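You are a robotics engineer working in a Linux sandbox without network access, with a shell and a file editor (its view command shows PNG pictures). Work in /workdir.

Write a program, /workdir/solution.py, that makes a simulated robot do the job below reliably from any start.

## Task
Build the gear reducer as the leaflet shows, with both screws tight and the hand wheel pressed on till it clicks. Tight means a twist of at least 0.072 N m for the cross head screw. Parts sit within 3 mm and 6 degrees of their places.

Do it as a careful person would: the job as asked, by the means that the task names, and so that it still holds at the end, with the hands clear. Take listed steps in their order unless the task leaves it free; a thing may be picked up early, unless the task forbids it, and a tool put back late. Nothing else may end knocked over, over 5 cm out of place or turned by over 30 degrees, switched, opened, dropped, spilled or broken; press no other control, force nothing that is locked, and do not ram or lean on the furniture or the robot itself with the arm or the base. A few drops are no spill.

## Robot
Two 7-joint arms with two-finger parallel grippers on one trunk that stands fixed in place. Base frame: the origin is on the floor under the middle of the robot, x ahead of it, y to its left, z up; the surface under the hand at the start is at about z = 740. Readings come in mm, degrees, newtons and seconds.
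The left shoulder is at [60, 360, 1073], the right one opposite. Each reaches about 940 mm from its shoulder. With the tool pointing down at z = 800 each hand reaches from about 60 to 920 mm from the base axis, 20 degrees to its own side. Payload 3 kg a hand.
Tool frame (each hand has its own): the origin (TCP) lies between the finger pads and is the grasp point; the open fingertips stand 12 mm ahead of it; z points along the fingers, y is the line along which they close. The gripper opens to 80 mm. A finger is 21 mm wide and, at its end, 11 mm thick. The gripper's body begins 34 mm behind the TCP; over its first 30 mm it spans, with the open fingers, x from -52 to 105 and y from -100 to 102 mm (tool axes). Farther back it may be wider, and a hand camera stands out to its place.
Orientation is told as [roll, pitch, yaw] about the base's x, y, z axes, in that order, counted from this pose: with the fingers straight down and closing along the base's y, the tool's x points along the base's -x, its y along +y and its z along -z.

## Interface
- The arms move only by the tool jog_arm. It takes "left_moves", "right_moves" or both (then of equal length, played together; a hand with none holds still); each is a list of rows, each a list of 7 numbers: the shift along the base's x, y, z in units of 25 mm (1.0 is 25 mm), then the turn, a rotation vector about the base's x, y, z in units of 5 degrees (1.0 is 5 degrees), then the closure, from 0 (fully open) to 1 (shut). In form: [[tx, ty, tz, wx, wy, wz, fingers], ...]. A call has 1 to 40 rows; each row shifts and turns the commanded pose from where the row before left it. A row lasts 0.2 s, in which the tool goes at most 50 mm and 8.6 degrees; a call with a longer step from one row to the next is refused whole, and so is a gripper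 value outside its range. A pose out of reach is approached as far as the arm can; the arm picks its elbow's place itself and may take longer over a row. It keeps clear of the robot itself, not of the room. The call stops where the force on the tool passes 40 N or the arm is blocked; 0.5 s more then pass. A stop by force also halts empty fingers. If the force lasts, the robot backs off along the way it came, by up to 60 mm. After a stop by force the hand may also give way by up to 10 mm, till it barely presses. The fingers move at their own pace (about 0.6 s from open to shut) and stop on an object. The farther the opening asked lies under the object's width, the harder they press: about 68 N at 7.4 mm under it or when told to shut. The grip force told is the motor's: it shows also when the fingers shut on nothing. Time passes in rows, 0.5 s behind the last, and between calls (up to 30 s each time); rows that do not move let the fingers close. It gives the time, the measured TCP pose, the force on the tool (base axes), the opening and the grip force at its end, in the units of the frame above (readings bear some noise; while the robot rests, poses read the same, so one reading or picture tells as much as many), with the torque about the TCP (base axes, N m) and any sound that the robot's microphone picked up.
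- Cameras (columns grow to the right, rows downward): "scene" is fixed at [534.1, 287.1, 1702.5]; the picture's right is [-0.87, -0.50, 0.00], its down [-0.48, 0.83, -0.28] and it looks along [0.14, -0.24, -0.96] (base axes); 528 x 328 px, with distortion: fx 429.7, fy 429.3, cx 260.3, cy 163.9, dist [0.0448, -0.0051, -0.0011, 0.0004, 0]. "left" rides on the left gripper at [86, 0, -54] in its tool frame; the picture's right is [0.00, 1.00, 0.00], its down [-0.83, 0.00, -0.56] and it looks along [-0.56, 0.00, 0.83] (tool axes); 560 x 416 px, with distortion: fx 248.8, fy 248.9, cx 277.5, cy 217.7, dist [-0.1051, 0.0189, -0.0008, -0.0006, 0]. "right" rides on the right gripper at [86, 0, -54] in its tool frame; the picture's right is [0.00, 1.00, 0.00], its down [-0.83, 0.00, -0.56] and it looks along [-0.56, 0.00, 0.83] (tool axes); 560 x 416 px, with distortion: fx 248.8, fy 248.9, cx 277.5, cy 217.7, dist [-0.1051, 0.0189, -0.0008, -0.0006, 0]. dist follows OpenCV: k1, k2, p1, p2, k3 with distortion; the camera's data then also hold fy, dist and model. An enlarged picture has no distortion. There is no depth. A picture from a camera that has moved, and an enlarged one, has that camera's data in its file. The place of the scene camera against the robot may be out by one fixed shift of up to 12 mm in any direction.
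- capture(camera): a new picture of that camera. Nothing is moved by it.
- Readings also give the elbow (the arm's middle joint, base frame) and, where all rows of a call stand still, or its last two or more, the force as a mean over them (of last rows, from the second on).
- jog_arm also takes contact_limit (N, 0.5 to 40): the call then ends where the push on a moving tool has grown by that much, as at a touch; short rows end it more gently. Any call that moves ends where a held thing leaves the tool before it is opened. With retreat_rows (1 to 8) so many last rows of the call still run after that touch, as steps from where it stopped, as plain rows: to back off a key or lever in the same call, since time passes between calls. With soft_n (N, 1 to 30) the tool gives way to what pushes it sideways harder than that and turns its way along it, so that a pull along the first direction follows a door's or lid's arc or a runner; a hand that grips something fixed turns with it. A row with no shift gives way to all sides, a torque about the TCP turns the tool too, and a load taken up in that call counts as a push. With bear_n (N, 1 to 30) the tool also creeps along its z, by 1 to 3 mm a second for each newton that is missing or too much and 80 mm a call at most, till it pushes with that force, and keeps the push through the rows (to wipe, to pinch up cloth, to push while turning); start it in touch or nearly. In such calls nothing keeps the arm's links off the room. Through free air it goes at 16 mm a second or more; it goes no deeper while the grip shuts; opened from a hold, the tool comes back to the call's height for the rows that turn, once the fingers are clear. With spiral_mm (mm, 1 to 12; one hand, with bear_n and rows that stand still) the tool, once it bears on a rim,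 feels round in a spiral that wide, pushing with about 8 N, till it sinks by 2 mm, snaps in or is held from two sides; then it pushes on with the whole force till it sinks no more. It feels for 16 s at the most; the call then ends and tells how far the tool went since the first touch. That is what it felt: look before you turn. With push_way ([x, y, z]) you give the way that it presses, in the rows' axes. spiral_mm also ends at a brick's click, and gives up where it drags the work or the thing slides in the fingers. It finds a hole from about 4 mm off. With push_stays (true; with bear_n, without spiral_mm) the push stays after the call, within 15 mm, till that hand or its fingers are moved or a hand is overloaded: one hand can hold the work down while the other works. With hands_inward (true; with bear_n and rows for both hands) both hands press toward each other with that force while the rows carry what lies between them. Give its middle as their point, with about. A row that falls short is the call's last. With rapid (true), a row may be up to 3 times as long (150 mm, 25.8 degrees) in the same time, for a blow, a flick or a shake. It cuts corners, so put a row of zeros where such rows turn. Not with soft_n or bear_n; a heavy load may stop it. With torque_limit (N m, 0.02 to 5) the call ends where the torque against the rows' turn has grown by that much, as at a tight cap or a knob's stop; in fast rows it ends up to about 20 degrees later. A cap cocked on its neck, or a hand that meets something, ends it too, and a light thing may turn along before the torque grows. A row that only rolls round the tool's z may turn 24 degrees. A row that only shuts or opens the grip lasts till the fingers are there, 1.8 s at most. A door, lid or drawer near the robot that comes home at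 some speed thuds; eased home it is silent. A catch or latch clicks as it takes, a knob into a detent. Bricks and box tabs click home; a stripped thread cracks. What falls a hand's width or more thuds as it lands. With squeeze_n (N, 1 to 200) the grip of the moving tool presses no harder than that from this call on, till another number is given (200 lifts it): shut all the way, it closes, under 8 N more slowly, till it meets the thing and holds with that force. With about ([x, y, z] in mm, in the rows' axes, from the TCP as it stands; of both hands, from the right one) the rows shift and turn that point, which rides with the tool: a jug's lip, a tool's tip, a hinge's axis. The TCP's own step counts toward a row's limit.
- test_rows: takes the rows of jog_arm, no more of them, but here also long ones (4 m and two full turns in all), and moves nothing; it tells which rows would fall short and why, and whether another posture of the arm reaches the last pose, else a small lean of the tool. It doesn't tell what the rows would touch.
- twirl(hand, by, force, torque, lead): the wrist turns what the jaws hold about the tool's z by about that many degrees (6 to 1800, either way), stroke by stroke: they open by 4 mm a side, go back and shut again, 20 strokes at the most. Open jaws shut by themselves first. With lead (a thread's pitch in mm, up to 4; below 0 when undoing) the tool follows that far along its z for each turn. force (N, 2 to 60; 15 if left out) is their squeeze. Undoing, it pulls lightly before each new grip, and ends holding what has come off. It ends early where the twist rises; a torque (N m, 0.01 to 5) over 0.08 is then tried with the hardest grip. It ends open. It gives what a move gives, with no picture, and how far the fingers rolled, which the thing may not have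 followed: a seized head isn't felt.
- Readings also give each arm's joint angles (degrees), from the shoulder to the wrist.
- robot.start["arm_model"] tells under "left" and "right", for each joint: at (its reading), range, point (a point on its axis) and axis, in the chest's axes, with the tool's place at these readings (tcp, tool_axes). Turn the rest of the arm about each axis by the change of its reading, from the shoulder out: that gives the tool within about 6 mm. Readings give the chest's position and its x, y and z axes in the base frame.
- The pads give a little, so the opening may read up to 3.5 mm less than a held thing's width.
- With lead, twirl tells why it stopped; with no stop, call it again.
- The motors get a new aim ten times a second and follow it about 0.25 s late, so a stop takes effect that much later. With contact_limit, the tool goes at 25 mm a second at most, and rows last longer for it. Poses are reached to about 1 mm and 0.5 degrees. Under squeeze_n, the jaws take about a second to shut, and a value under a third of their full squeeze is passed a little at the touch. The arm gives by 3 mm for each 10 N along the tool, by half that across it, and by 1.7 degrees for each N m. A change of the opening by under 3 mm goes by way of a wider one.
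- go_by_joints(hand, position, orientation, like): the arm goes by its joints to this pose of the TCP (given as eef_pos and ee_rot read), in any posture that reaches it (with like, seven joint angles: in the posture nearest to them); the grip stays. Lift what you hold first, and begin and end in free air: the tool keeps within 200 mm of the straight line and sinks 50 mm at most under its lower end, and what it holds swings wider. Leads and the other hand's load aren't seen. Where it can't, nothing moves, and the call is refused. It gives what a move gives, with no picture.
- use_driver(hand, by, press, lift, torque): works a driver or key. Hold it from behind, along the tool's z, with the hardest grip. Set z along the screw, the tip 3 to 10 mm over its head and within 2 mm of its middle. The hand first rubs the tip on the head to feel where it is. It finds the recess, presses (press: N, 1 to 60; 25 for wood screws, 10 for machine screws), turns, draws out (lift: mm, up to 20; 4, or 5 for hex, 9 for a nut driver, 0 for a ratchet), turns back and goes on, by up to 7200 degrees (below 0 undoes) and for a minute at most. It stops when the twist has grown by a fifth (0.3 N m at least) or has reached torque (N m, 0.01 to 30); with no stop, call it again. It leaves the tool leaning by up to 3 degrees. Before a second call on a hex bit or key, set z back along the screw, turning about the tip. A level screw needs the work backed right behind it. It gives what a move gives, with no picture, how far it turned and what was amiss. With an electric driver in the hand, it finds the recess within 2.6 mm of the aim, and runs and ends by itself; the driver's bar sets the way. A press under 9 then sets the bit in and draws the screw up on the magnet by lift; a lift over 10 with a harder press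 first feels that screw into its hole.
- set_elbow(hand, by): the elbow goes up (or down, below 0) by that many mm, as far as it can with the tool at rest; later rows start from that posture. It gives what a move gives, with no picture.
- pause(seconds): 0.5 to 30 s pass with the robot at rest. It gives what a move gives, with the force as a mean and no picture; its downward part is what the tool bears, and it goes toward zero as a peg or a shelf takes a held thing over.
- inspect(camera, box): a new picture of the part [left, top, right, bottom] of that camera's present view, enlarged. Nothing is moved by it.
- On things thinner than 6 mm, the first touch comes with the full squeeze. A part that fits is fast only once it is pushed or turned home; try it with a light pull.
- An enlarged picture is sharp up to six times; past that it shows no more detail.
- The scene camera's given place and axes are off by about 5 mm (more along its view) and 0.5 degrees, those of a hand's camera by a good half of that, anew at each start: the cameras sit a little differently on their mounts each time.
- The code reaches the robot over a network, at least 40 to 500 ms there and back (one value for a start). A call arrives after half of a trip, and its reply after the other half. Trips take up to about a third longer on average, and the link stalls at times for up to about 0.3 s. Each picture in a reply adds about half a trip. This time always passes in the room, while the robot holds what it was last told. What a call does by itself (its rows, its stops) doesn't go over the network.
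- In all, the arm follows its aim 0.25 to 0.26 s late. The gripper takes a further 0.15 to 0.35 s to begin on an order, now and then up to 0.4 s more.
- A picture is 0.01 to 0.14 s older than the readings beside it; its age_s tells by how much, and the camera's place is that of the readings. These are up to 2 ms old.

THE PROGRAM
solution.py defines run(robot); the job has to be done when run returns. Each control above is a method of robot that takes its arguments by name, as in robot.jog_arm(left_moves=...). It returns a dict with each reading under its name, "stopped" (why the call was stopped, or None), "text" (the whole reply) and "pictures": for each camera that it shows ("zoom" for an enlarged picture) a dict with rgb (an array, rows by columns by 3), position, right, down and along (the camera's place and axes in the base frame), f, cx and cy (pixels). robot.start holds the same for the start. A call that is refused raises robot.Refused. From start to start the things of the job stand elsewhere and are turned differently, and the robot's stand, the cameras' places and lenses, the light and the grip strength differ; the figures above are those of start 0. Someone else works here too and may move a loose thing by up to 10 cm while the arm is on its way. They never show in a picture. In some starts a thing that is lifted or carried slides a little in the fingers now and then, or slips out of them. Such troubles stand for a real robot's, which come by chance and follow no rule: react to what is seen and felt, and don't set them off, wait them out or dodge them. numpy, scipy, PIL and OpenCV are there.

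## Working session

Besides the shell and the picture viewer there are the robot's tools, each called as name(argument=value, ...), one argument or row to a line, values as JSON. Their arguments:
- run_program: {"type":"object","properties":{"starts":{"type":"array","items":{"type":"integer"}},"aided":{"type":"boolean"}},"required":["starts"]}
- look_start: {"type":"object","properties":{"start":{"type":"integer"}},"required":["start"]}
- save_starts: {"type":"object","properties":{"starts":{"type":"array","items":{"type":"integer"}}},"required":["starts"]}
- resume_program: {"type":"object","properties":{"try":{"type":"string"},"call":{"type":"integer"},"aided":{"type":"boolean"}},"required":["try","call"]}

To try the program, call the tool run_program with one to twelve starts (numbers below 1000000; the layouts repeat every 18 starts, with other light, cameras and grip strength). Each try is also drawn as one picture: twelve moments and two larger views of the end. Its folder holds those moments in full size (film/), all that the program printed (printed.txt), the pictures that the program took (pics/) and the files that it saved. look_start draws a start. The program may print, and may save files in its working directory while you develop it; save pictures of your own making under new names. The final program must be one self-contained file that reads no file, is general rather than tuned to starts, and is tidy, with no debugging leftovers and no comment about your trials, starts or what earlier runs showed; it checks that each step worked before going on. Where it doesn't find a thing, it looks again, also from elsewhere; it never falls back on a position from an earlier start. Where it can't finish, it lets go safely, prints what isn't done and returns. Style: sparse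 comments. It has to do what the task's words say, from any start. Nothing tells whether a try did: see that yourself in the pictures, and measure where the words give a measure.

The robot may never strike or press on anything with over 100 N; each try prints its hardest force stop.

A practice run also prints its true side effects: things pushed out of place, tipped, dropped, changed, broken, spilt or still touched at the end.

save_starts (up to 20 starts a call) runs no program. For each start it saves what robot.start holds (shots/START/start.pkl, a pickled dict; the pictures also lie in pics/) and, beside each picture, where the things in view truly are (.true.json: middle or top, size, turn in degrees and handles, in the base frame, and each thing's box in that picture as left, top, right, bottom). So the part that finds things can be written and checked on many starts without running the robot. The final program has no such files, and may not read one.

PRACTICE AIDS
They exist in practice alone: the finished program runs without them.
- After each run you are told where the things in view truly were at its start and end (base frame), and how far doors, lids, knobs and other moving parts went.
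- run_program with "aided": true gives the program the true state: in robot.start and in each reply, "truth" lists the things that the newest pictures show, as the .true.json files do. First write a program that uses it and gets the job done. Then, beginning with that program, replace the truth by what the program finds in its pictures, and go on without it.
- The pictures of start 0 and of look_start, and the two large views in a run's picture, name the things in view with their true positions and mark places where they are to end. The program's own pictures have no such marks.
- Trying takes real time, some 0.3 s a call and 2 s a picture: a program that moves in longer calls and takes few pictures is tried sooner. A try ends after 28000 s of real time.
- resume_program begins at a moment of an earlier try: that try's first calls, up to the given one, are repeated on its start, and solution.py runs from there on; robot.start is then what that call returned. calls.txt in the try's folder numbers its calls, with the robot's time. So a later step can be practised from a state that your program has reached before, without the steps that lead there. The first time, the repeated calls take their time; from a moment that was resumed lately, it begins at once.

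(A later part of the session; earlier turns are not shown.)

```bash
cd /workdir; cat src/d_cell.py
```

```text
# ---------------------------------------------------------------- the work place

WORK_AREA = np.array([[540.0, -564.0], [1100.0, 660.0]])
GRID = np.stack(np.meshgrid(*[np.arange(low, high, 4.0) for low, high in WORK_AREA.T], indexing="ij"), -1)


class Cell:
    """What is known of the table, and how the hands get about on it."""

    def __init__(self, robot):
        self.arms = [Arm(robot, "left"), Arm(robot, "right")]
        self.base, self.holder = Part(BASE), Part(HOLDER)
        bushes = [Part(BUSH, seat=Seat(x, PLATE - 9, 9)) for x in AXLES]
        shafts = [Part(kind, frame([slot, 0, 4]), self.holder, Seat(x, FLANGE_TOP - 12, 12))
                  for kind, slot, x in zip((INPUT_SHAFT, SHORT_SHAFT, SHORT_SHAFT), HOLDER_SLOTS, AXLES)]
        keyed = range(0, 360, 60)
        double = Part(DOUBLE_GEAR, seat=Seat(AXLES[1], FLANGE_TOP, 48, keyed, shafts[1]))
        spacer = Part(SPACER, seat=Seat(AXLES[2], FLANGE_TOP, 48, drop=3))
        pinion = Part(PINION, seat=Seat(AXLES[0], FLANGE_TOP, 66, keyed, shafts[0], (double, (26, 0.5), (14, 0))))
        output = Part(OUTPUT_GEAR, seat=Seat(AXLES[2], FLANGE_TOP + SPACER.height, 35, keyed, shafts[2],
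                                             (double, (14, 0), (26, 0.5))))
        bridge = Part(BRIDGE, seat=Seat(0, POST_TOP, 29, [0]))
        screws = [Part(SCREW, frame([slot, 0, 9]), self.holder, Seat(x, POST_TOP - 1, 9, drop=1.5))
                  for slot, x in zip(HOLDER_SLOTS[3:], POSTS)]
        wheel = Part(WHEEL, seat=Seat(AXLES[0], FLANGE_TOP + 52, 14))
        self.kit = [*bushes, *shafts, spacer, double, pinion, output, bridge, *screws, wheel]
        self.parts = [self.base, self.holder, *sorted(self.kit, key=lambda part: -part.kind.size)]
        self.floor_plan = np.zeros(GRID.shape[:2], int)
        self.clutter = np.zeros((0, 3))

    def every(self, kind):
        return [part for part in self.parts if part.kind is kind]

    def holding(self, part):
        return next((arm for arm in self.arms if arm.part is part), None)

    def group(self, host, without=()):
        """The part with all that rides on it, as one shape."""
        riders = [(part.kind.shape, part.local) for part in self.parts if part.host is host and part not in without]
        return Group([(host.kind.shape, np.eye(4)), *riders]) if riders else host.kind.shape

    def others(self, point, radius, without=()):
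        return [part for part in self.parts if part.known and part not in without
                and norm((part.middle - point)[:2]) < radius + part.kind.size / 2]

    def cloud(self, point, radius, without=()):
        clouds = [carry(part.pose, part.kind.cloud) for part in self.others(point, radius, without)]
        cloud = np.concatenate([self.clutter, *clouds])
        return cloud[np.hypot(*(cloud - point)[:, :2].T) < radius]

    def scene(self, arm, point, without=()):
        """What may hide things near the point from that hand's camera."""
        near = [(part.kind.shape, part.pose) for part in self.others(point, 60, without)]
        held = [(arm.part.kind.shape, arm.pose @ inv(arm.hold))] if arm.loaded else []
        return [(Hand(arm.opening), arm.pose), *held, *near]

    def park(self, arm):
        goal = frame([430, 450 * arm.side, 960], tool_turn(0))
        if norm(difference(goal, arm.pose)[:3]) > 20:
            self.fly(arm, goal)

    def travel(self, arm, goal):
        self.park(self.arms[self.arms[0] is arm])
        self.fly(arm, goal)

    def fly(self, arm, goal):
        """Up, across at the lowest height that clears everything, and down."""
        boxes = hand_boxes(max(arm.opening, 80 * (1 - arm.closure)))
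        if arm.loaded:
            load = carry(inv(arm.hold), arm.part.kind.cloud)
            boxes = np.concatenate([boxes, [[load.min(0), load.max(0)]]])
        start = arm.pose
        way = difference(goal, start)
        cloud = self.cloud(start[:3, 3] + way[:3] / 2, norm(way[:2]) / 2 + 170)
        floor = TABLE + (42 if norm(way[:2]) > 25 or norm(way[3:]) > 20 else 0)
        best = (-np.inf, [])
        for height in min(start[2, 3], goal[2, 3]) + np.arange(0, 170, 10):
            ends = [raised(pose, max(0, height - pose[2, 3])) for pose in (start, goal)]
            path = [ends[0], *arm.line(*ends, pace=12, ease=False)]
            room = min(min(clearance(pose, boxes, cloud), lowest(pose, boxes) - floor + 12) for pose in path)
            if room > best[0] + 1:
                best = (room, ends)
            if room > 12:
                break
        if best[0] < 1:
            raise Trouble(f"there is no free way for the {arm.name} hand")
        stops = [start, *best[1], goal]
        arm.go(*[b for a, b in zip(stops, stops[1:]) if norm(difference(a, b)) > 0.01])

    @staticmethod
    def crowding(tool, opening, cloud, target):
        """How awkward a pose of the hand is for the room round it and for the camera's view of the target."""
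        boxes = hand_boxes(opening)
        floor = lowest(tool, boxes)
        cloud = cloud[cloud[:, 2] > floor - 0.8]
        gap = clearance(tool, boxes, cloud) if floor > TABLE else 0
        if gap < 1.5 or any(clearance(raised(tool, lift), boxes, cloud, 1.5) < 1.5 for lift in (12, 28)):
            return np.inf
        way = carry(tool, MOUNT[:3, 3]) + 20 * UP - target
        along = (cloud - target) @ way / norm(way)
        aside = np.square(cloud[along > 14] - target).sum(1) - along[along > 14] ** 2
        return 20 / gap + (15 - np.sqrt(np.abs(aside).min(initial=225))) / 4

    def plan(self, part, rough=False, arms=None, pose=None, foresee=False):
        """A good (cost, arm, hold, grip) for taking the part to its seat, or roughly, only to set it down.
        With foresee, the gear train is counted as if it stood already."""
        kind, arms, pose = part.kind, arms or self.arms, part.pose if pose is None else pose
        seat = raised(self.base.pose @ part.seat.local, part.seat.drop)
        train = [carry(self.base.pose @ other.seat.local, other.kind.cloud) for other in self.kit[:self.kit.index(part)]]
        here = np.concatenate([self.cloud(carry(pose, kind.middle), 200, [part]), *train * foresee])
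        there = self.cloud(seat[:3, 3], 200, [part])
        grips, penalties, pitches, styles = hold_styles(kind, rough)
        spins, misfits = map(np.array, zip(*kind.spins.items()))
        tools = pose @ np.array([frame(turn=spin) for spin in spins])[:, None] @ styles
        leans = np.abs(np.degrees(np.arcsin(np.clip(tools[..., 2, :2], -1, 1))))
        costs = penalties + misfits[:, None] + part.doubt(tools) + leans[..., 1] / 2 + leans[..., 1] ** 2 / 40
        costs += np.maximum(leans[..., 0], abs(pitches) * (not rough)) / 3
        costs[lowest(tools, hand_boxes(20)) < TABLE + 0.1] = np.inf
        costs = np.array([costs + arm.strain(tools) + abs(arm.twist(tools) - arm.twist(arm.pose)) / 200
                          for arm in arms])

        @functools.cache
        def crowding_there(style, spin):
            goal = seat @ frame(turn=spin) @ styles[style]
            return self.crowding(goal, grips[style].width + 6, there, carry(seat, kind.middle)) + part.doubt(goal)

        @functools.cache
        def arrivals(arm, style, spins):
            goals = seat @ np.array([frame(turn=spin) for spin in spins]) @ styles[style]
            ends = [strain + (strain < np.inf and crowding_there(style, spin))
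                    for strain, spin in zip(arm.strain(goals), spins)]
            return np.array(ends), arm.twist(goals)

        best = (np.inf, None, None, None)
        for number, turn, style in zip(*np.unravel_index(np.argsort(costs, axis=None), costs.shape)):
            cost, arm, spin, tool = costs[number, turn, style], arms[number], spins[turn], tools[turn, style]
            if cost + 2.6 >= 0.8 * best[0]:
                break
            if rough:
                cost += 1.3
            else:
                ends, twists = arrivals(arm, style, tuple(sorted((spin + turn) % 360 for turn in part.seat.turns)))
                cost += (ends + abs(twists - arm.twist(tool)) / 200).min()
            if cost + 1.3 < best[0]:
                cost += self.crowding(tool, grips[style].width + 10, here, carry(pose, grips[style].point))
                if cost < best[0]:
                    best = (cost, arm, frame(turn=spin) @ styles[style], grips[style])
        return best

    def awkwardness(self, arm, part, hold, grip, goals):
        """What it costs the hand to bring the part, held so, to each of these poses."""
        cloud, tools = self.cloud(goals[0][:3, 3], 200, [part]), np.array(goals) @ hold
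        costs = arm.strain(tools) + abs(arm.twist(tools) - arm.twist(arm.pose)) / 200 + part.doubt(tools)
        for i in np.flatnonzero(costs < np.inf):
            costs[i] += self.crowding(tools[i], grip.width + 6, cloud, carry(goals[i], part.kind.middle))
        return costs

    def landings(self, arm, part, hold, grip, near):
        """Some (cost, pose) for the part, held so, on free places of the table and as upright as can be."""
        kind, yaw = part.kind, yaw_of(self.base.pose)
        things = cKDTree(np.r_[self.cloud(near, 2000, [part])[:, :2], GRID[self.floor_plan <= 0]])
        base = cKDTree(carry(self.base.pose, BASE.cloud)[:, :2])

        def cramped(points):
            room = things.query(points[..., :2])[0].min(-1)
            spare = np.minimum(room, base.query(points[..., :2])[0].min(-1) - 50)
            return np.where(room > 8, np.maximum(0, 70 - spare) ** 2 / 150, np.inf)

        points = GRID[::5, ::5].reshape(-1, 2)
        penalty = (cramped(points[:, None] + polar(np.linspace(-1, 1, 7) * kind.radius, yaw))
                   + np.abs(points[:, 0] - 660) / 14 + np.linalg.norm(points - near[:2], axis=1) / 80
                   + np.maximum(0, np.linalg.norm(points - arm.shoulder[:2], axis=1) - 720) / 5)
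        spots = []
        for i in np.argsort(penalty)[:400]:
            if len(spots) < 10 and all(norm(points[i] - points[other]) > 50 for other in spots):
                spots.append(i)
        headings = np.arange(-45, 46, 15) if kind is BRIDGE else np.arange(0, 360, 15)
        releases, found = sorted(zip(*release_poses(kind, hold, grip)), key=lambda entry: entry[0])[:12], []
        for i in spots:
            spot, best = frame([*points[i], TABLE], yaw), (np.inf, None)
            for cost, pose in releases:
                if cost + penalty[i] + 2 >= best[0]:
                    break
                goals = np.array([spot @ frame(turn=heading) @ pose for heading in headings])
                costs = cost + penalty[i] + self.awkwardness(arm, part, hold, grip, goals)
                costs += cramped(np.array([carry(goal, kind.cloud[::len(kind.cloud) // 40]) for goal in goals])) / 2
                # A lying part whose top points away could not be taken from that side.
                costs += 12 * np.maximum(0, goals[:, :2, 2] @ polar(1, arm.bearing(spot)))
                costs += (kind is BRIDGE) * abs(headings) / 10
                best = min(best, (costs.min(), goals[np.argmin(costs)]), key=lambda entry: entry[0])
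            found += [best] * int(best[0] < np.inf)
        return sorted(found, key=lambda entry: entry[0])


def lying(kind, turns):
    """The poses of a part that touches level ground at the origin when it is turned so."""
    poses = np.tile(np.eye(4), (len(turns), 1, 1))
    poses[:, :3, :3] = turns
    poses[:, :3, 3] = -np.c_[(turns @ kind.middle)[:, :2], (turns[:, 2] @ kind.cloud.T).min(1)]
    return poses


def settled(kind, pose, upright=7):
    """A part's pose without the small errors that resting on the table rules out."""
    turn = pose[:3, :3]
    if carry(pose, kind.cloud)[:, 2].min() > TABLE + 3:
        return pose
    if lean_of(pose) < upright:
        turn = rot([0, 0, yaw_of(pose)])
    elif kind is not BRIDGE:
        turn = turn @ rot([0, 0, wrap(np.degrees(np.arctan2(pose[2, 1], pose[2, 0])), 360 / len(kind.spins))])
    return shifted(lying(kind, turn[None])[0], [*carry(pose, kind.middle)[:2], TABLE])


def release_poses(kind, hold, grip):
    """Costs and poses for letting a part, held so, go on level ground; it is to come to rest upright if it can."""
    tilts, lean = np.arange(0, 181, 3), tool_lean(hold)
    rests = kind.rests[np.abs(tilts[:, None] - kind.rests).argmin(1)]
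    poses = lying(kind, rot(-np.outer(tilts, lean / max(norm(lean), 1e-9))))
    tools = raised(poses @ hold, TABLE)
    free = (abs(tilts - rests) <= 24) & (lowest(tools, hand_boxes(grip.width + 6)) > TABLE + 0.1) & wrist_clear(tools)
    return (abs(tilts - rests) / 2 + (rests - kind.rests[0]) / 1.5)[free], poses[free]


@functools.cache
def hold_styles(kind, rough):
    """Ways to hold a part, but for the spin about its axis: grips, penalties, pitches and tool poses in the
    part's frame. Rough ones only serve to set it down, and are the worse the less upright they can do so."""
    bridge, stands = kind is BRIDGE, 0 in kind.rests
    rolls = [0] if not rough else range(-24, 25, 2) if bridge else range(-12, 13, 6)
    offsets = [0] if not bridge else range(-80, 81, 20) if rough else (0, 18, -18, 36, -36)
    steepest = 176 if rough else 56 if stands else 80
    pitches = range(-40, 49, 8) if bridge else range(-steepest, steepest + 1, 8)
    found = []
    for grip in kind.grips[:1] if stands and not rough else kind.grips:
        depths = sorted({grip.ahead, *[depth for depth in (6, 7.5, 9, 10.5) if depth > grip.ahead]})
        sides = [0] if bridge else (0, 3, -3, 6, -6)
        for pitch, roll, offset, ahead, side in itertools.product(pitches, rolls, offsets, depths, sides):
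            contact = ahead + grip.width / 2 * np.sin(np.radians(abs(roll)))
            if (roll and (side or contact > 12.5 or abs(pitch) > 50)) or (side and not pitch):
                continue
            penalty = abs(offset) / 8 + abs(side) / 3 + (ahead - grip.ahead) / 3 + 3 * max(0, contact - 9.8)
            penalty += 6 * (grip is not kind.grips[0])
            turn = rot([roll, 0, 0]) @ tool_turn(0, pitch)
            tool = frame(grip.point + [offset, 0, 0] - turn @ [side, 0, ahead], turn)
            if rough:
                penalty += release_poses(kind, tool, grip)[0].min(initial=np.inf) * 0.75
            if penalty < np.inf and clearance(tool, hand_boxes(grip.width + 5), kind.cloud, 0.5) == 0.5:
                found.append((grip, penalty, pitch, tool))
    grips, *columns = zip(*found)
    return grips, *map(np.array, columns)
```

```bash
cd /workdir; cat src/e_find.py
```

```text
# ---------------------------------------------------------------- finding things

LOOKOUTS = [(arm, frame([x, y, z], tool_turn(0, pitch))) for arm, x, y, z, pitch in (
    (1, 690, -20, 1020, 3), (1, 700, -300, 1010, 3), (0, 700, 320, 1010, 3), (0, 720, 130, 990, 10),
    (0, 620, 450, 1000, 0), (1, 600, -100, 960, 0), (0, 600, 160, 960, 0), (1, 750, -120, 980, 16))]


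def silhouette(view, points, grow=0):
    mask = np.zeros(view.rgb.shape[:2], np.uint8)
    cv2.fillConvexPoly(mask, cv2.convexHull(np.rint(view.project(points)).astype(np.int32)), 1)
    return ndimage.maximum_filter(mask, 2 * grow + 1) > 0


class Overview:
    """A wide picture of the table, with each pixel's colour told against the bare table's."""

    def __init__(self, arm):
        self.view = view = arm.look()
        pixels = view.pixels
        self.places = places = view.ground(pixels, TABLE)[..., :2]
        self.valid = ((places > WORK_AREA[0]) & (places < WORK_AREA[1])).all(-1) & view.shows(pixels)
        for box in Hand(arm.opening).boxes:
            self.valid &= ~silhouette(view, carry(arm.pose, box[CORNERS, [0, 1, 2]]), 5)
        if arm.loaded:
            self.valid &= ~silhouette(view, carry(arm.pose @ inv(arm.hold), arm.part.kind.cloud), 12)
        tone = np.log(view.tone)
        u, v = np.moveaxis(2 * pixels / view.size - 1, -1, 0)
        terms = np.stack([u ** i * v ** j for i in range(5) for j in range(5 - i)], -1)
        table = np.median(tone[self.valid], 0)
        for limit in (0.25, 0.15, 0.1, 0.07, 0.07):
            bare = self.valid & (np.abs(tone - table).max(-1) < limit)
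            table = terms @ np.linalg.lstsq(terms[bare][::7], tone[bare][::7], rcond=0.02)[0]
        self.colour = (tone - table) @ np.array([[1, 1, 1], [3, -3, 0], [0, -3, 3]]).T / 3
        self.bare = (np.abs(self.colour - [-0.1, 0, 0]) < [0.2, 0.03, 0.03]).all(-1)

    def covered(self, parts, grow):
        masks = [silhouette(self.view, carry(part.pose, part.kind.cloud), grow) for part in parts if part.known]
        return np.any([np.zeros_like(self.valid), *masks], 0)

    def like(self, kind):
        light, *tint = COLOURS[kind]
        spread = 0.025 + 0.3 * norm(tint)
        return (np.abs(self.colour - COLOURS[kind]) < [0.14 + 0.15 * abs(light) + spread, spread, spread]).all(-1)

    def blobs(self, kind, riders, taken):
        """Patches with the colours and about the size of an upright part, as (misfit, middle, heading)."""
        view, found = self.view, []
        mask = np.any([*map(self.like, {kind, *riders})], 0) & ~self.bare & self.valid & ~taken
        labels, _ = ndimage.label(ndimage.gaussian_filter(mask.astype(float), 1 + min(kind.radius, 28) / 14) > 0.4)
        large = np.flatnonzero(np.bincount(labels.ravel()) > kind.size ** 2 / 50)
        for label in np.setdiff1d(large, [0, *labels[ndimage.binary_dilation(~self.valid, iterations=2)]]):
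            blob = ndimage.binary_fill_holes(labels == label)
            points = view.ground(np.argwhere(blob)[:, ::-1], TABLE + kind.seen_at)
            middle, (length, width), heading = cv2.minAreaRect(points[:, :2].astype(np.float32))
            heading += 90 * (width > length)
            model = silhouette(view, carry(frame([*middle, TABLE], heading), kind.cloud))
            ring = ndimage.maximum_filter(blob, 15) & ~ndimage.maximum_filter(blob, 9) & ~taken
            misfit = abs(np.log(blob.sum() / max(model.sum(), 1))) + 1.5 * np.mean(~(self.bare & self.valid)[ring])
            if misfit < 1.3:
                found.append((misfit, middle, heading))
        return sorted(found)

    def suspects(self, cell, part):
        """Where a stray part may lie: patches of its colour, or that hide table that used to be bare."""
        kind, cells = part.kind, np.rint((self.places - WORK_AREA[0]) / 4).astype(int)
        was_bare = cell.floor_plan[tuple(np.moveaxis(np.clip(cells, 0, np.array(GRID.shape[:2]) - 1), -1, 0))] > 0
        like = self.like(kind) & ~self.covered([other for other in cell.parts if other is not cell.base], 1)
        mask = (like | (was_bare & ~self.covered(cell.parts, 4))) & ~self.bare & self.valid
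        labels, count = ndimage.label(ndimage.gaussian_filter(mask.astype(float), 1.2) > 0.45)
        found = []
        for blob in (labels == label for label in range(1, count + 1)):
            point = self.view.ground(np.argwhere(blob).mean(0)[::-1], TABLE + min(kind.radius, kind.height) / 2)
            size = blob.sum() / silhouette(self.view, kind.cloud - kind.middle + point).sum()
            misfit = (abs(np.log(size)) + 1.5 * np.mean(~like[blob]) + np.mean(~was_bare[blob])
                      + norm((point - part.last_seen[:3, 3])[:2]) / 400)
            note("suspect", kind.name, misfit, size, np.mean(like[blob]), np.mean(was_bare[blob]), point) if misfit < 4 else 0
            found += [(misfit, point)] * int(misfit < 2.7)
        return [point for _, point in sorted(found, key=lambda entry: entry[0])[:3]]


def overturned(kind):
    return frame(2 * kind.middle, rot([180, 0, 0]))


def guess_poses(kind, views, point, top, scene):
    """Rough poses, best first, for a part near the point and no higher than on top. Each is found in one
    view and ranged in the other; edges of the known things of the scene don't count."""
    explained = [np.concatenate([np.zeros((0, 3)), *[carry(pose, outline(view, shape, pose, scene)[0])
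                                                     for shape, pose in scene]]) for view in views]
    scale = views[0].scale(point)
    maps = [unexplained(view, max(0.8, 0.7 * kind.grain * scale), known, scale) for view, known in zip(views, explained)]
    levels = np.arange(TABLE + 6, top + 12, 30) + min(kind.radius, kind.height) / 2
    found = [(evidence, pose, i) for i in (0, 1) for level in levels
             for evidence, pose in sweep(views[i], kind, np.array([*point[:2], level]), 38, explained[i])]
    aside = np.cross(views[1].eye - views[0].eye, UP)
    aside = np.outer(np.arange(-2, 2.1, 0.5) * kind.grain, aside / norm(aside))
    guesses = []
    for evidence, pose, i in distinct(kind, found, 100):
        ray = views[i].eye - carry(pose, kind.middle)
        shifts = (np.outer(np.arange(-21, 22, 1.5), ray / ray[2])[:, None] + aside).reshape(-1, 3)
        score, pose = scan(views[1 - i], maps[1 - i], kind.sketch, [pose], shifts, ())[0]
        guesses.append((evidence * score, pose))
    return [pose for _, pose in distinct(kind, guesses, 14)]


def distinct(kind, entries, most):
    """The best of the (score, pose, ...) entries, without those whose pose is like a better one's."""
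    marks, kept = np.full((1, 3, 3), np.inf), []
    for entry in sorted(entries, key=lambda entry: -entry[0]):
        mark = carry(entry[1], kind.middle + [[0, 0, 0], [0, 0, 15], [15 * (kind is BRIDGE), 0, 0]])
        if len(kept) < most and np.abs(mark - marks).max((1, 2)).min() > 4:
            marks = np.r_[marks, [mark]]
            kept.append(entry)
    return kept


def make_out(kind, views, guesses, scene):
    """The best fit that grows from the guesses, if the pictures bear it out."""
    def merit(found):
        bulk = carry(found.pose, kind.bulk)
        buried = np.mean((bulk[:, 2] < TABLE - 2) | (bool(scene) and Group(scene).contains(bulk)))
        return (found.support - 0.3) * found.count ** 0.25 if buried < 0.4 else -np.inf

    def refined(pose, shape, reach):
        # The views don't quite agree, so each of them has its own say as well.
        pose = fit(views, shape, pose, [4, 4, 4, 10, 10, 10], scene, reach, kind.middle).pose @ frame(kind.middle)
        fits = [fit([view], shape, pose @ frame(-kind.middle), [3, 3, 3, 2, 2, 2], scene, 1.5, kind.middle)
                for view in views]
        step = sum(difference(found.pose @ frame(kind.middle), pose) for found in fits) / 4
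        count = sum(found.count for found in fits)
        support = sum(found.support * found.count for found in fits) / max(count, 1)
        return Fit(nudged(pose, step) @ frame(-kind.middle), support, count)

    fits = []
    for pose in guesses:
        rough = fit(views, kind.sketch, pose, [4, 4, 4, 12, 12, 12], scene, 2 * kind.grain, kind.middle)
        pose = search(views[0], kind.shape, [rough.pose @ frame(turn=turn) for turn in kind.turns], 1.5)[0][1]
        fits.append(refined(pose, kind.shape, 2.0))
    best = max(fits, key=merit)
    if kind is SHORT_SHAFT:
        both = [best, refined(best.pose @ overturned(kind), kind.shape, 2.0)]
        best = max(both, key=lambda found: found.support + 0.2 * found.pose[2, 2])
        note("ends", [(round(float(f.support), 3), round(lean_of(f.pose))) for f in both])
    if kind is SPACER and best.pose[:3, 2] @ [-0.3, 0, 1] < 0:
        best.pose = best.pose @ overturned(kind)
    note("made out", kind.name, [(i, round(float(f.support), 2), f.count, round(lean_of(f.pose))) for i, f in sorted(enumerate(fits), key=lambda e: -merit(e[1]))[:4]])
    return best if best.support > 0.62 and merit(best) > 0 else None


class Eyes:
    """Finds the parts and measures how they stand."""

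    def __init__(self, cell):
        self.cell = cell

    def overview(self, arm, pose, astray=None):
        """Looks over the table from that pose, and takes stock of what stands upright on it."""
        cell = self.cell
        for other in cell.arms:
            if other.pose[2, 3] < 900:
                other.go(raised(other.pose, 915 - other.pose[2, 3]), pace=20)
        if arm.part is None:
            arm.closure = 0.0
        cell.travel(arm, pose)
        over = Overview(arm)
        for part in cell.parts:
            if part.known and part.host is None and part.kind in COLOURS:
                shown = over.covered([part], 0) & over.valid
                if shown.sum() > 40 and over.bare[shown].mean() > 0.6:
                    part.forget()
            if part.local is None and part is not astray and not cell.holding(part):
                riders = [other.kind for other in cell.parts if other.host is part and part is cell.base]
                for _, middle, heading in over.blobs(part.kind, riders, over.covered(cell.parts, 3))[:3]:
                    if self.identify(arm, part, middle, heading):
                        break
            if part.kind is BRIDGE and part.known and part.last_seen is None and not cell.every(REST):
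                cell.parts += [Part(REST, raised(part.pose, -14))] * int(part.pose[2, 3] > TABLE + 7)
        self.chart(over)
        return over

    def survey(self, needed, least=1):
        """Looks from one place after another till the needed parts are found."""
        for count, (index, pose) in enumerate(LOOKOUTS, 1):
            arm = self.cell.arms[index]
            self.overview(arm, pose)
            for part in needed:
                if part.local is None and part.last_seen is not None and part.seat is None:
                    self.identify(arm, part, part.last_seen[:2, 3], yaw_of(part.last_seen))
            if count >= least and all(part.known for part in needed):
                return

    def find(self, part):
        """Makes sure that the base and the part are known."""
        cell = self.cell
        for thing in (cell.base, part.host, part):
            if thing is not None and not thing.known and not cell.holding(thing):
                if thing.seat is None or thing.last_seen is None:
                    self.survey([thing])
                if not thing.known and (thing.seat is None or not self.seek(thing)):
                    raise Trouble(f"the {thing.kind.name} is nowhere to be seen")

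    def seek(self, part):
        """Looks for a part that may lie anyhow: where it was lost, on the base, and then all over the table."""
        cell, tried = self.cell, []
        if part.last_seen is None:
            part.last_seen = cell.base.pose
        last = part.last_seen[:3, 3]
        above = frame([np.clip(last[0] - 20, 520, 710), np.clip(last[1], -450, 520), 960], tool_turn(0))
        lookouts = [(int(last[1] < 0), above), *sorted(LOOKOUTS, key=lambda entry: norm(entry[1][:3, 3] - last))]
        for count, (index, pose) in enumerate(lookouts):
            points = self.overview(cell.arms[index], pose, part).suspects(cell, part)
            host = {1: cell.base, 3: cell.holder}.get(count)
            if host and host.known:
                places = [last, *carry(host.pose, np.outer([-81, -27, 27, 81], [1, 0, 0]))]
                points += sorted(places, key=lambda place: norm(place - last))
            for point in points:
                if all(norm((point - other)[:2]) > 20 for other in tried):
                    tried.append(point)
                    if self.examine(part, point):
                        return True
        return False

    def examine(self, part, point):
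        """Looks from two sides for a part that lies anyhow near the point; tells whether it is there."""
        cell, kind, views = self.cell, part.kind, []
        point = np.array([*point[:2], TABLE + 15])
        arm = max(cell.arms, key=lambda arm: min(arm.spare_reach(frame(point, DOWNWARD)), 40) + arm.pose[0, 3] / 20)
        for side in (-60, 60):
            poses = np.array([frame([*point[:2], 920], arm.bearing(frame(point))) @ frame([-back, side, 0], DOWNWARD)
                              for back in np.arange(kind.size / 2 - 45, 110, 20)])
            if arm.strain(poses).min() == np.inf:
                return False
            arm.closure = 0.0
            cell.travel(arm, poses[np.argmin(arm.strain(poses))])
            views.append(arm.look(point, kind.size + 85))
        scene = [(other.kind.shape, other.pose) for other in cell.others(point, 60 + kind.size / 2, [part])]
        top = cell.cloud(point, 30 + kind.size / 4, [part])[:, 2].max(initial=TABLE)
        seat = cell.base.pose @ part.seat.local
        hunches = [raised(seat, height) for height in np.arange(-3, part.seat.entry, 1.5)
                   if norm((seat[:3, 3] - point)[:2]) < 40]
        guesses = [search(view, kind.sketch, hunches, 2, scene)[0][1] for view in views if hunches]
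        found = make_out(kind, views, guesses + guess_poses(kind, views, point, top, scene), scene)
        keep_examine(cell, kind, views, point, top, found, scene, hunches)
        if found:
            part.pose = settled(kind, found.pose)
        return part.known

    def identify(self, arm, part, middle, heading):
        """Tells by an enlarged picture whether the part stands at that place."""
        kind = part.kind
        turns = heading + np.add.outer([0, 180], [-4, -2, 0, 2, 4]).ravel() if kind.period == 360 else kind.turns
        levels = (0, 14) if kind is BRIDGE else [0]
        poses = [frame([*middle, TABLE + level], turn) for level in levels for turn in turns]
        centre = carry(poses[0], kind.middle)
        view = arm.look(centre, kind.size + 30)
        shape, scene = self.cell.group(part), self.cell.scene(arm, centre, [part])
        score, pose = search(view, shape, poses, 6 + kind.size / 10, scene, grain=1.0)[0]
        found = fit([view], shape, pose, [5, 5, 1, 0.2, 0.2, 4], scene, 2.5, kind.middle)
        note("identify", kind.name, score, found.support, found.pose[:3, 3], yaw_of(found.pose), view=view, items=[(shape, found.pose)], scene=scene)
        if found.support > 0.5 and score > 0.2:
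            part.pose = frame([*found.pose[:2, 3], pose[2, 3]], yaw_of(found.pose))
        return part.known

    def chart(self, over):
        """Whatever else hides the table is an obstacle; a wide one, like the leaflet, only slopes in front."""
        cell, view = self.cell, over.view
        pixels = view.project(np.dstack([GRID, np.full(GRID.shape[:2], TABLE)]))
        islands, _ = ndimage.label(ndimage.binary_opening(over.bare & over.valid, iterations=2))
        table = (np.bincount(islands.ravel()) > 2500)[islands] & (islands > 0)
        other = ndimage.binary_opening(~table & ~over.covered(cell.parts, 6), iterations=2)
        bare, other = (view.shows(pixels) & (view.sample(pixels, (mask & over.valid).astype(np.float32)) > 0.9)
                       for mask in (~other, other))
        cell.floor_plan[other & (cell.floor_plan == 0)] = -1
        cell.floor_plan[bare] = 1
        nearest = ndimage.distance_transform_edt(cell.floor_plan == 0, return_distances=False, return_indices=True)
        blocked = cell.floor_plan[tuple(nearest)] < 0
        labels, _ = ndimage.label(blocked)
        wide = (np.bincount(labels.ravel()) > 1500)[labels]
        depth = np.where(wide, *(ndimage.distance_transform_edt(blocked, (4, aside)) for aside in (24, 4)))
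        edge = blocked & (depth < 130)
        cell.clutter = np.c_[GRID[edge], TABLE + 2 + 1.8 * depth[edge]]

    def locate(self, arm, part):
        """Looks closely at a part that lies about where it is believed to, and corrects its pose."""
        kind, cell = part.kind, self.cell
        view = arm.look(part.middle, min(kind.size, 150) + 14)
        scene = cell.scene(arm, part.middle, [part])
        pose = search(view, kind.shape, [part.pose @ frame(turn=turn) for turn in kind.turns], 10, scene)[0][1]
        tilt = 0.2 if lean_of(pose) < 2 else 2
        found = fit([view], kind.shape, pose, [5, 5, 0.3, tilt, tilt, 4], scene, 1.5, kind.middle)
        if kind in GEARS and found.support > 0.3 and tilt < 1:
            found = self.clock(view, kind, found.pose, scene)
        note("locate", kind.name, found.support, difference(found.pose, part.pose), view=view, items=[(kind.shape, found.pose)], scene=scene)
        if found.support < 0.5:
            part.misses += 1
            (cell.holder if part.host is cell.holder and part.misses == 1 else part).forget()
            raise Trouble(f"the {kind.name} is not where it was")
        # The part's height is better known than the hand's.
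        high = carry(found.pose, kind.middle)[2] - part.middle[2]
        arm.pose, part.pose = raised(arm.pose, -high), settled(kind, raised(found.pose, -high))

    @staticmethod
    def clock(view, kind, pose, scene):
        """A gear's teeth fit in many turns; its hexagonal socket tells which is the true one."""
        top = frame(kind.height * UP)
        socket = search(view, SOCKET, [pose @ top @ frame(turn=turn) for turn in range(0, 60, 2)], 1, grain=0.2)[0][1]
        socket = fit([view], SOCKET, socket, [1, 1, 0.2, 0.2, 0.2, 4], (), 0.7).pose
        pose = pose @ frame(turn=yaw_of(inv(pose) @ socket))
        fits = [fit([view], kind.shape, pose @ frame(turn=turn), [5, 5, 0.3, 0.2, 0.2, 4], scene, 1.5, kind.middle)
                for turn in (0, 60, 120)]
        return max(fits, key=lambda found: found.support - abs(wrap(yaw_of(inv(pose) @ found.pose), 60)) / 30)

    def in_hand(self, arm, least=0.5):
        """Looks how the part sits in the fingers; tells whether it was made out that clearly."""
        kind, pose, pivot = arm.part.kind, inv(arm.hold), arm.grip.point
        view = arm.look(carry(pose, kind.middle), min(kind.size, 110) + 8, np.eye(4))
        near = self.cell.others(arm.pose[:3, 3], 40)
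        scene = [(Hand(arm.opening), np.eye(4)), *[(part.kind.shape, inv(arm.pose) @ part.pose) for part in near]]

        def fitted(start, expect):
            return fit([view], kind.shape, start, [1.5, 0.5, 1.5, 3, 4, 3], scene, 1.5, pivot, expect)

        turned = [pose @ frame(turn=turn) for turn in (range(-6, 7, 2) if kind in GEARS else [0])]
        guess = search(view, kind.shape, turned, 6, scene, level=False)[0][1]
        found = max((fitted(start, pose) for start in (pose, guess)), key=lambda found: found.support)
        if found.support < 0.7:
            swung = [nudged(pose @ frame(pivot), np.array([0, 0, slide, 0, turn, 0])) @ frame(-pivot)
                     for turn in range(-40, 41, 4) for slide in (0, 5)]
            fits = [fitted(guess, guess) for _, guess in search(view, kind.shape, swung, 7, scene, level=False)[:3]]
            found = max([found, *fits], key=lambda other: other.support + 0.1 * (other is found))
        note("in hand", kind.name, found.support, difference(found.pose @ frame(arm.grip.point), pose @ frame(arm.grip.point)), view=view, items=[(kind.shape, found.pose)], scene=scene)
        if found.support >= least:
            arm.hold = inv(found.pose)
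        return found.support >= least

    def sight(self, arm, spot, without=(), size=100):
        """Measures the base near a spot of its own frame; gives the picture and the base's pose in it."""
        cell, base = self.cell, self.cell.base
        view = arm.look(carry(base.pose, spot), size)
        shape = cell.group(base, without)
        scene = cell.scene(arm, carry(base.pose, spot), [base, *[part for part in cell.parts
                                                                 if part.host is base and part not in without]])
        pose = search(view, shape, [raised(base.pose, height) for height in (0, -3, 3)], 7, scene)[0][1]
        found = fit([view], shape, pose, [3, 3, 1, 0.3, 0.3, 1], scene, 1.5, expect=base.pose)
        note("base", found.support, difference(found.pose, base.pose), view=view, items=[(shape, found.pose)], scene=scene)
        if found.support < 0.45:
            base.forget()
            raise Trouble("the base is not where it was")
        level = frame(turn=yaw_of(found.pose))
        base.pose = shifted(level, carry(found.pose, spot) - carry(level, spot))
        return view, found.pose

    def gauge(self, arm, part, turns):
        """Measures how a built-in part is turned; it may be off by any of the turns."""
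        kind = part.kind
        view = arm.look(part.middle, kind.size + 6)
        scene = self.cell.scene(arm, part.middle, [part])
        pose = search(view, kind.shape, [part.pose @ frame(turn=turn) for turn in turns], 2.5, scene, 0.4)[0][1]
        found = fit([view], kind.shape, pose, [2, 2, 1, 0.5, 0.5, 4], scene, 1.0, kind.middle)
        note("gauge", kind.name, found.support, difference(found.pose, part.pose), yaw_of(found.pose), view=view, items=[(kind.shape, found.pose)], scene=scene)
        if found.support > 0.4:
            part.local = part.local @ frame(turn=difference(found.pose, part.pose)[5])

    def lift_of(self, arm, part, most):
        """How far a built-in part stands over its seat; None if it isn't there."""
        kind = part.kind
        view, base = self.sight(arm, carry(part.local, kind.middle), [part])
        seat, scene = base @ part.local, self.cell.scene(arm, part.middle, [part])
        pose = search(view, kind.shape, [raised(seat, h) for h in np.arange(0, most, 1.5)], 0.5, scene)[0][1]
        lift = pose[2, 3] - seat[2, 3]
        found = fit([view], kind.shape, pose, [0.15, 0.15, 3, 0.5, 0.5, 3], scene, 1.0, expect=raised(seat, lift))
        note("lift", kind.name, found.support, lift, difference(found.pose, seat), view=view, items=[(kind.shape, found.pose)], scene=scene)
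        return found.pose[2, 3] - seat[2, 3] if found.support > 0.35 else None
```

```bash
cd /workdir; cat src/f_job.py
```

```text
# ---------------------------------------------------------------- the job

SCREW_TORQUE = 0.13
STROKE = 240


class Job:
    def __init__(self, robot):
        self.robot = robot
        self.cell = Cell(robot)
        self.eyes = Eyes(self.cell)
        self.base = self.cell.base

    def steps(self):
        """The leaflet's steps, as (name, action, its arguments)."""
        *parts, wheel = kit = self.cell.kit
        first, second = self.cell.every(SCREW)
        return [("finding the parts", self.prepare),
                *[(f"making room for the {part.kind.name}", self.make_room, part) for part in kit
                  if part.kind not in (BUSH, SCREW, *SHAFTS)],
                *[(f"fitting the {part.kind.name}", self.build_in, part) for part in parts],
                ("starting the first screw", self.start_screw, first),
                ("tightening the second screw", self.tighten, second),
                ("tightening the first screw", self.tighten, first),
                ("pressing on the hand wheel", self.build_in, wheel)]

    def persist(self, action, *arguments):
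        """Repeats an action after each mishap, from the state in which that left things, while there is hope."""
        mishaps = []
        while True:
            try:
                return action(*arguments)
            except (Trouble, self.robot.Refused) as trouble:
                mishaps.append(str(trouble))
                for arm in self.cell.arms:
                    if arm.part is not None and not arm.loaded:
                        arm.part.last_seen, arm.part = arm.pose, None
                if len(mishaps) == 14 or mishaps[-5:].count(str(trouble)) == 5:
                    raise
                print(f"Trying again: {trouble}.")

    def prepare(self):
        for arm in self.cell.arms:
            if not arm.calibrate():
                arm.go(frame([600, 300 * arm.side, 1000], tool_turn(0, 10)))
                arm.calibrate()
        self.eyes.survey(list(self.cell.parts), least=3)

    def make_room(self, part):
        """Shifts the part now if the gear train, once it stands, would bar the hand from it."""
        self.eyes.find(part)
        if self.cell.holding(part) or (not part.handy and self.cell.plan(part, foresee=True)[0] > 25):
            self.shift(part)

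    def build_in(self, part):
        self.eyes.find(part)
        if part.known and self.fell_home(part):
            return
        arm = self.cell.holding(part) or self.fetch(part)
        self.let_go(arm, self.insert(arm), self.base)
        lift = self.eyes.lift_of(arm, part, part.seat.entry)
        show_truth(self.cell, "reducer base", *[n for n, k in NAMES.items() if k is part.kind], last=part)
        if lift is None or lift > 2.5:
            part.forget()
            raise Trouble(f"the {part.kind.name} is not seen in its place")
        if part.kind in SHAFTS:
            self.eyes.gauge(arm, part, range(-30, 30, 3))

    def fell_home(self, part):
        """Whether a part that was lost has turned up in its seat; it then stays there."""
        local = inv(self.base.pose) @ part.pose
        off = local[:3, 3] - part.seat.place
        if norm(off[:2]) > 3 or off[2] > 2.5 or lean_of(local) > 8 or (part.kind is BRIDGE and abs(yaw_of(local)) > 6):
            return False
        part.local, part.host = frame(part.seat.place, yaw_of(local)), self.base
        return True

    # ------------------------------------------------------------ taking up and setting down

    def fetch(self, part):
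        """Takes the part up; till a hold suits both ends of its way, it is set down handier and more upright."""
        for _ in range(6):
            upright = lean_of(part.pose) < 2
            limit = np.inf if part.kind.rests[0] or (upright and part.handy) else 25
            if (upright or part.kind not in GEARS) and self.cell.plan(part)[0] < limit:
                return self.pick(part)
            self.shift(part)
            self.eyes.find(part)
        raise Trouble(f"no hold brings the {part.kind.name} to its place")

    def shift(self, part):
        def effort(arm):
            cost, _, hold, grip = self.cell.plan(part, True, [arm])
            landings = [] if hold is None else self.cell.landings(arm, part, hold, grip, part.middle)
            return cost + landings[0][0] if landings else np.inf

        self.set_down(self.cell.holding(part) or self.pick(part, True, [min(self.cell.arms, key=effort)]))

    def pick(self, part, rough=False, arms=None):
        cell, kind = self.cell, part.kind
        for closely in (False, True):
            _, arm, hold, grip = cell.plan(part, rough, arms)
            if arm is None:
                part.forget()
                raise Trouble(f"there is no way to take the {kind.name}")
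            arms, tool = [arm], part.pose @ hold
            # The hold counts as failed till the fingers have the part.
            part.failures.append(tool)
            arm.closure = 1 - (grip.width + 10) / 80
            cell.travel(arm, raised(tool, 45))
            if not closely:
                part.failures.pop()
                self.eyes.locate(arm, part)
        note("pick", kind.name, arm.name, tool_heading(tool), tool_lean(tool), arm.spare_reach(tool), carry(inv(hold), grip.point), grip.point[2], lean_of(part.pose))
        arm.go(raised(tool, 16), pace=20)
        gap = lowest(tool, hand_boxes(grip.width + 10)) - TABLE
        if arm.touch(16 + (gap + 1.5) * (gap < 1.5), 5, 4):
            arm.move(raised(arm.pose, 0.6))
        if arm.pose[2, 3] > tool[2, 3] + 3.5:
            arm.move(raised(arm.pose, 30), pace=10)
            raise Trouble(f"the hand met something on its way to the {kind.name}")
        arm.shut(200)
        note("gripped", arm.opening, arm.reading("force"), arm.pose[2, 3] - tool[2, 3])
        part.forget()
        if not -4.5 < arm.opening - grip.width < 3:
            arm.open_to(max(arm.opening, grip.width) + 8)
            arm.move(raised(arm.pose, 30), pace=10)
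            raise Trouble(f"the fingers missed the {kind.name}")
        part.failures.pop()
        arm.part, arm.hold, arm.grip, arm.tries = part, hold, grip, 0
        arm.go(raised(arm.pose, 22), pace=10)
        return arm

    def set_down(self, arm):
        cell, part = self.cell, arm.part

        def outlook(landing):
            cost, pose = landing[0], settled(part.kind, landing[1], 25)
            ahead = cell.plan(part, pose=pose, foresee=True)[0]
            return cost + (ahead if ahead < 40 else min(ahead, 40 + min(cell.plan(part, True, pose=pose)[0], 200)))

        self.eyes.in_hand(arm)
        landings = cell.landings(arm, part, arm.hold, arm.grip, arm.pose[:3, 3])
        if not landings:
            raise Trouble(f"there is no room to set the {part.kind.name} down")
        cost, goal = min(landings[:4], key=outlook)
        note("set down", cost, goal[:3, 3], lean_of(goal))
        part.failures.append(goal @ arm.hold)
        cell.travel(arm, raised(goal @ arm.hold, 8))
        part.failures.pop()
        self.lower(arm)

    def lower(self, arm):
        """Lets the held part down where it is, till something bears it."""
        part = arm.part
        for _ in range(8):
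            if arm.bear(3) > 1.5:
                break
        self.let_go(arm, arm.pose @ inv(arm.hold))
        if lean_of(part.pose) < 10 and part.kind.rests[0] == 0:
            part.pose = frame([*part.middle[:2], TABLE], yaw_of(part.pose))
        else:
            part.forget()
        part.handy = True

    def let_go(self, arm, local, host=None):
        part = arm.part
        arm.open_to(arm.grip.width + 6)
        part.local, part.host, arm.part = local, host, None
        arm.move(raised(arm.pose, 6), raised(arm.pose, 45), pace=15)

    # ------------------------------------------------------------ putting in

    def insert(self, arm):
        """Brings the held part home; gives its pose on the base."""
        cell, eyes, base, part = self.cell, self.eyes, self.base, arm.part
        kind, seat = part.kind, part.seat
        choices = [seat.local @ frame(turn=turn) for turn in seat.turns]
        goals = [raised(base.pose @ local, seat.drop + 2) for local in choices]
        costs = cell.awkwardness(arm, part, arm.hold, arm.grip, goals)
        arm.tries += 1
        if costs.min() == np.inf or arm.tries > 3:
            self.set_down(arm)
            raise Trouble(f"the {kind.name} can't be brought home with this hold")
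        local = choices[np.argmin(costs)]
        part.failures.append(base.pose @ local @ arm.hold)
        # From straight over the base, the bridge would hide it.
        hovers = [raised(base.pose @ frame([0, aside, 0]) @ local @ arm.hold, seat.entry + 10)
                  for aside in ((50, -50) if kind is BRIDGE else [0])]
        cell.travel(arm, max(hovers, key=arm.spare_reach))
        if not eyes.in_hand(arm):
            self.set_down(arm)
            raise Trouble(f"the {kind.name} does not sit in the fingers as it should")
        eyes.sight(arm, seat.place + min(seat.entry, 20) * UP * (kind is not BRIDGE), size=max(100, 0.9 * kind.size))
        if seat.mesh:
            eyes.gauge(arm, seat.mesh[0], np.arange(-6, 6.1, 1.5))
        goal = base.pose @ local @ arm.hold
        if kind is BRIDGE:
            arm.go(raised(goal, seat.entry + 10), pace=15)
        arm.go(raised(goal, seat.entry + 1.5), pace=4)
        if seat.mesh and self.sink(arm, goal, seat.entry, 16):
            swung = local @ frame(turn=self.mesh_swing(local, *seat.mesh))
            arm.move(arm.pose @ inv(local @ arm.hold) @ swung @ arm.hold, pace=4)
        home = self.click(arm, goal) if kind is WHEEL else self.sink(arm, raised(goal, seat.drop), seat.entry - seat.drop)
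        arm.bear(1.5, 5)
        if home and kind is not WHEEL:
            eyes.in_hand(arm, 0.7)
        landed = inv(base.pose) @ arm.pose @ inv(arm.hold)
        note("landed", difference(landed, local))
        if not home or (kind is not WHEEL and (landed[2, 3] > local[2, 3] + seat.drop + 4.5 or lean_of(landed) > 15)):
            arm.move(raised(arm.pose, 8), pace=4)
            raise Trouble(f"the {kind.name} did not go home")
        return frame(seat.place, yaw_of(local if kind is BRIDGE else landed))

    @staticmethod
    def mesh_swing(local, mate, mate_teeth, own_teeth):
        """How far a gear has to turn so that its teeth stand over the gaps of its mate."""
        way = np.degrees(np.arctan2(*(local - mate.local)[1::-1, 3]))
        shares = [(heading - yaw_of(pose)) * count / 360 - phase for heading, pose, (count, phase)
                  in ((way, mate.local, mate_teeth), (way + 180, local, own_teeth))]
        return wrap(sum(shares) - 0.5, 1) * 360 / own_teeth[0]

    def sink(self, arm, goal, rim, stop=0.0):
        """Lets the part slide down under a light push, past the rim to its seat or to that height over it."""
        def short():
            return arm.pose[2, 3] - goal[2, 3] - stop

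        def glide():
            if stop:
                arm.move(raised(arm.pose, -short()), pace=4, contact_limit=6, soft_n=1)
            return stop and short() < 2

        if glide():
            return True
        for push, wiggle in ((5, 0), (6, 70), (10, 70)):
            for _ in range(6):
                felt = arm.bear(push, 8 if stop else 8 + int(max(0, short()) / 3), wiggle / max(arm.part.kind.radius, 14))
                note("bear", push, difference(arm.pose, goal), arm.reading("force"))
                if felt > 0.6 * push or (stop and short() < 10):
                    break
            if push == 5 and short() + stop > rim - max(3.5, rim / 5):
                arm.bear(8, spiral=3)
                note("spiral", difference(arm.pose, goal), arm.reading("force"))
                continue
            if short() < 2.2 or (felt < 0.6 * push and glide()):
                break
        return short() < 3.2

    def click(self, arm, goal):
        """Presses the hand wheel on till it is heard to snap."""
        arm.heard = ""
        if self.sink(arm, raised(goal, 5), arm.part.seat.entry - 5):
            for push in (12, 20, 30):
                if "snap" in arm.heard or "click" in arm.heard:
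                    break
                arm.bear(push)
                note("press", push, arm.heard, difference(arm.pose, goal), arm.reading("force"))
        return "snap" in arm.heard or "click" in arm.heard

    # ------------------------------------------------------------ the screws

    def start_screw(self, screw):
        """Turns a screw part of the way in, so that it holds the bridge but does not clamp it yet."""
        if self.turn_screw(screw, 4)[1] > 2.4:
            raise Trouble("the screw does not take its thread")

    def tighten(self, screw):
        tight, lift = self.turn_screw(screw, 10)
        if not tight or lift > 1.4:
            raise Trouble("the screw is not tight")

    def turn_screw(self, screw, strokes):
        """Turns a screw with the fingers; tells whether it took the torque, and how high it still stands."""
        cell, base = self.cell, self.base
        if screw.host is not base:
            self.build_in(screw)
        self.eyes.find(screw)
        screw.local = frame(screw.seat.place - 3 * UP)
        arm = max(cell.arms, key=lambda arm: min(arm.spare_reach(frame(screw.middle, DOWNWARD)), 60) + arm.pose[0, 3] / 100)
        heading = arm.bearing(screw.pose) - 45 * arm.side + STROKE / 2
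        arm.closure = 1 - 15 / 80
        cell.travel(arm, frame(screw.middle + 46 * UP, tool_turn(heading)))
        self.eyes.sight(arm, carry(screw.local, 12 * UP), [screw])
        arm.go(frame(screw.middle + 24 * UP, tool_turn(heading)), pace=10)
        stops = 0
        try:
            for _ in range(strokes):
                arm.swivel(wrap(heading - tool_heading(arm.pose) - STROKE / 2) + STROKE / 2, 8.4)
                # The fingertips feel for the bridge and rise off it, lest their rubbing pass for a tight screw.
                if not arm.touch(14, 3, 2):
                    raise Trouble("the fingers do not find the bridge")
                low = arm.pose[2, 3] - screw.middle[2]  # dev
                arm.move(raised(arm.pose, 1.8))
                arm.shut(35)
                if not 5 < arm.opening < 11 or norm(arm.reading("force")) > 15:
                    raise Trouble("the fingers have no proper hold of the screw")
                arm.move(raised(arm.pose, -0.5))
                arm.swivel(-STROKE, 4 if stops else 8, torque_limit=SCREW_TORQUE)
                note("stroke", arm.opening, low, wrap(heading - tool_heading(arm.pose) - 120) + 120, arm.reading("torque"), arm.reading("force"))
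                stops = stops + 1 if "torque" in (arm.reply["stopped"] or "") else 0
                arm.open_to(15)
                if stops == 2:
                    break
                arm.move(raised(arm.pose, 5))
        finally:
            arm.open_to(15)
            arm.move(raised(arm.pose, 6), raised(arm.pose, 35), pace=15)
        lift = self.eyes.lift_of(arm, screw, 6)
        show_truth(self.cell, "reducer base", "cross head screw", last=screw)
        if lift is None:
            screw.forget()
            raise Trouble("the screw is not seen in its place")
        return stops == 2, lift

    def finish(self):
        """Sets down whatever is held, and takes both hands away from the work."""
        for arm in self.cell.arms:
            for action in (self.set_down, self.lower, self.cell.park):
                try:
                    if arm.loaded or action == self.cell.park:
                        action(arm)
                except (Trouble, self.robot.Refused) as trouble:
                    print(f"While clearing away: {trouble}.")


def run(robot):
    job = Job(robot)
    steps = job.steps()
    try:
        while steps:
            note("=====", steps[0][0])
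            job.persist(*steps[0][1:])
            steps.pop(0)
        print("The reducer is built.")
    except (Trouble, robot.Refused) as trouble:
        print(f"Stopped, since {trouble}. Not done: {', '.join(step[0] for step in steps)}.")
    finally:
        job.finish()
```

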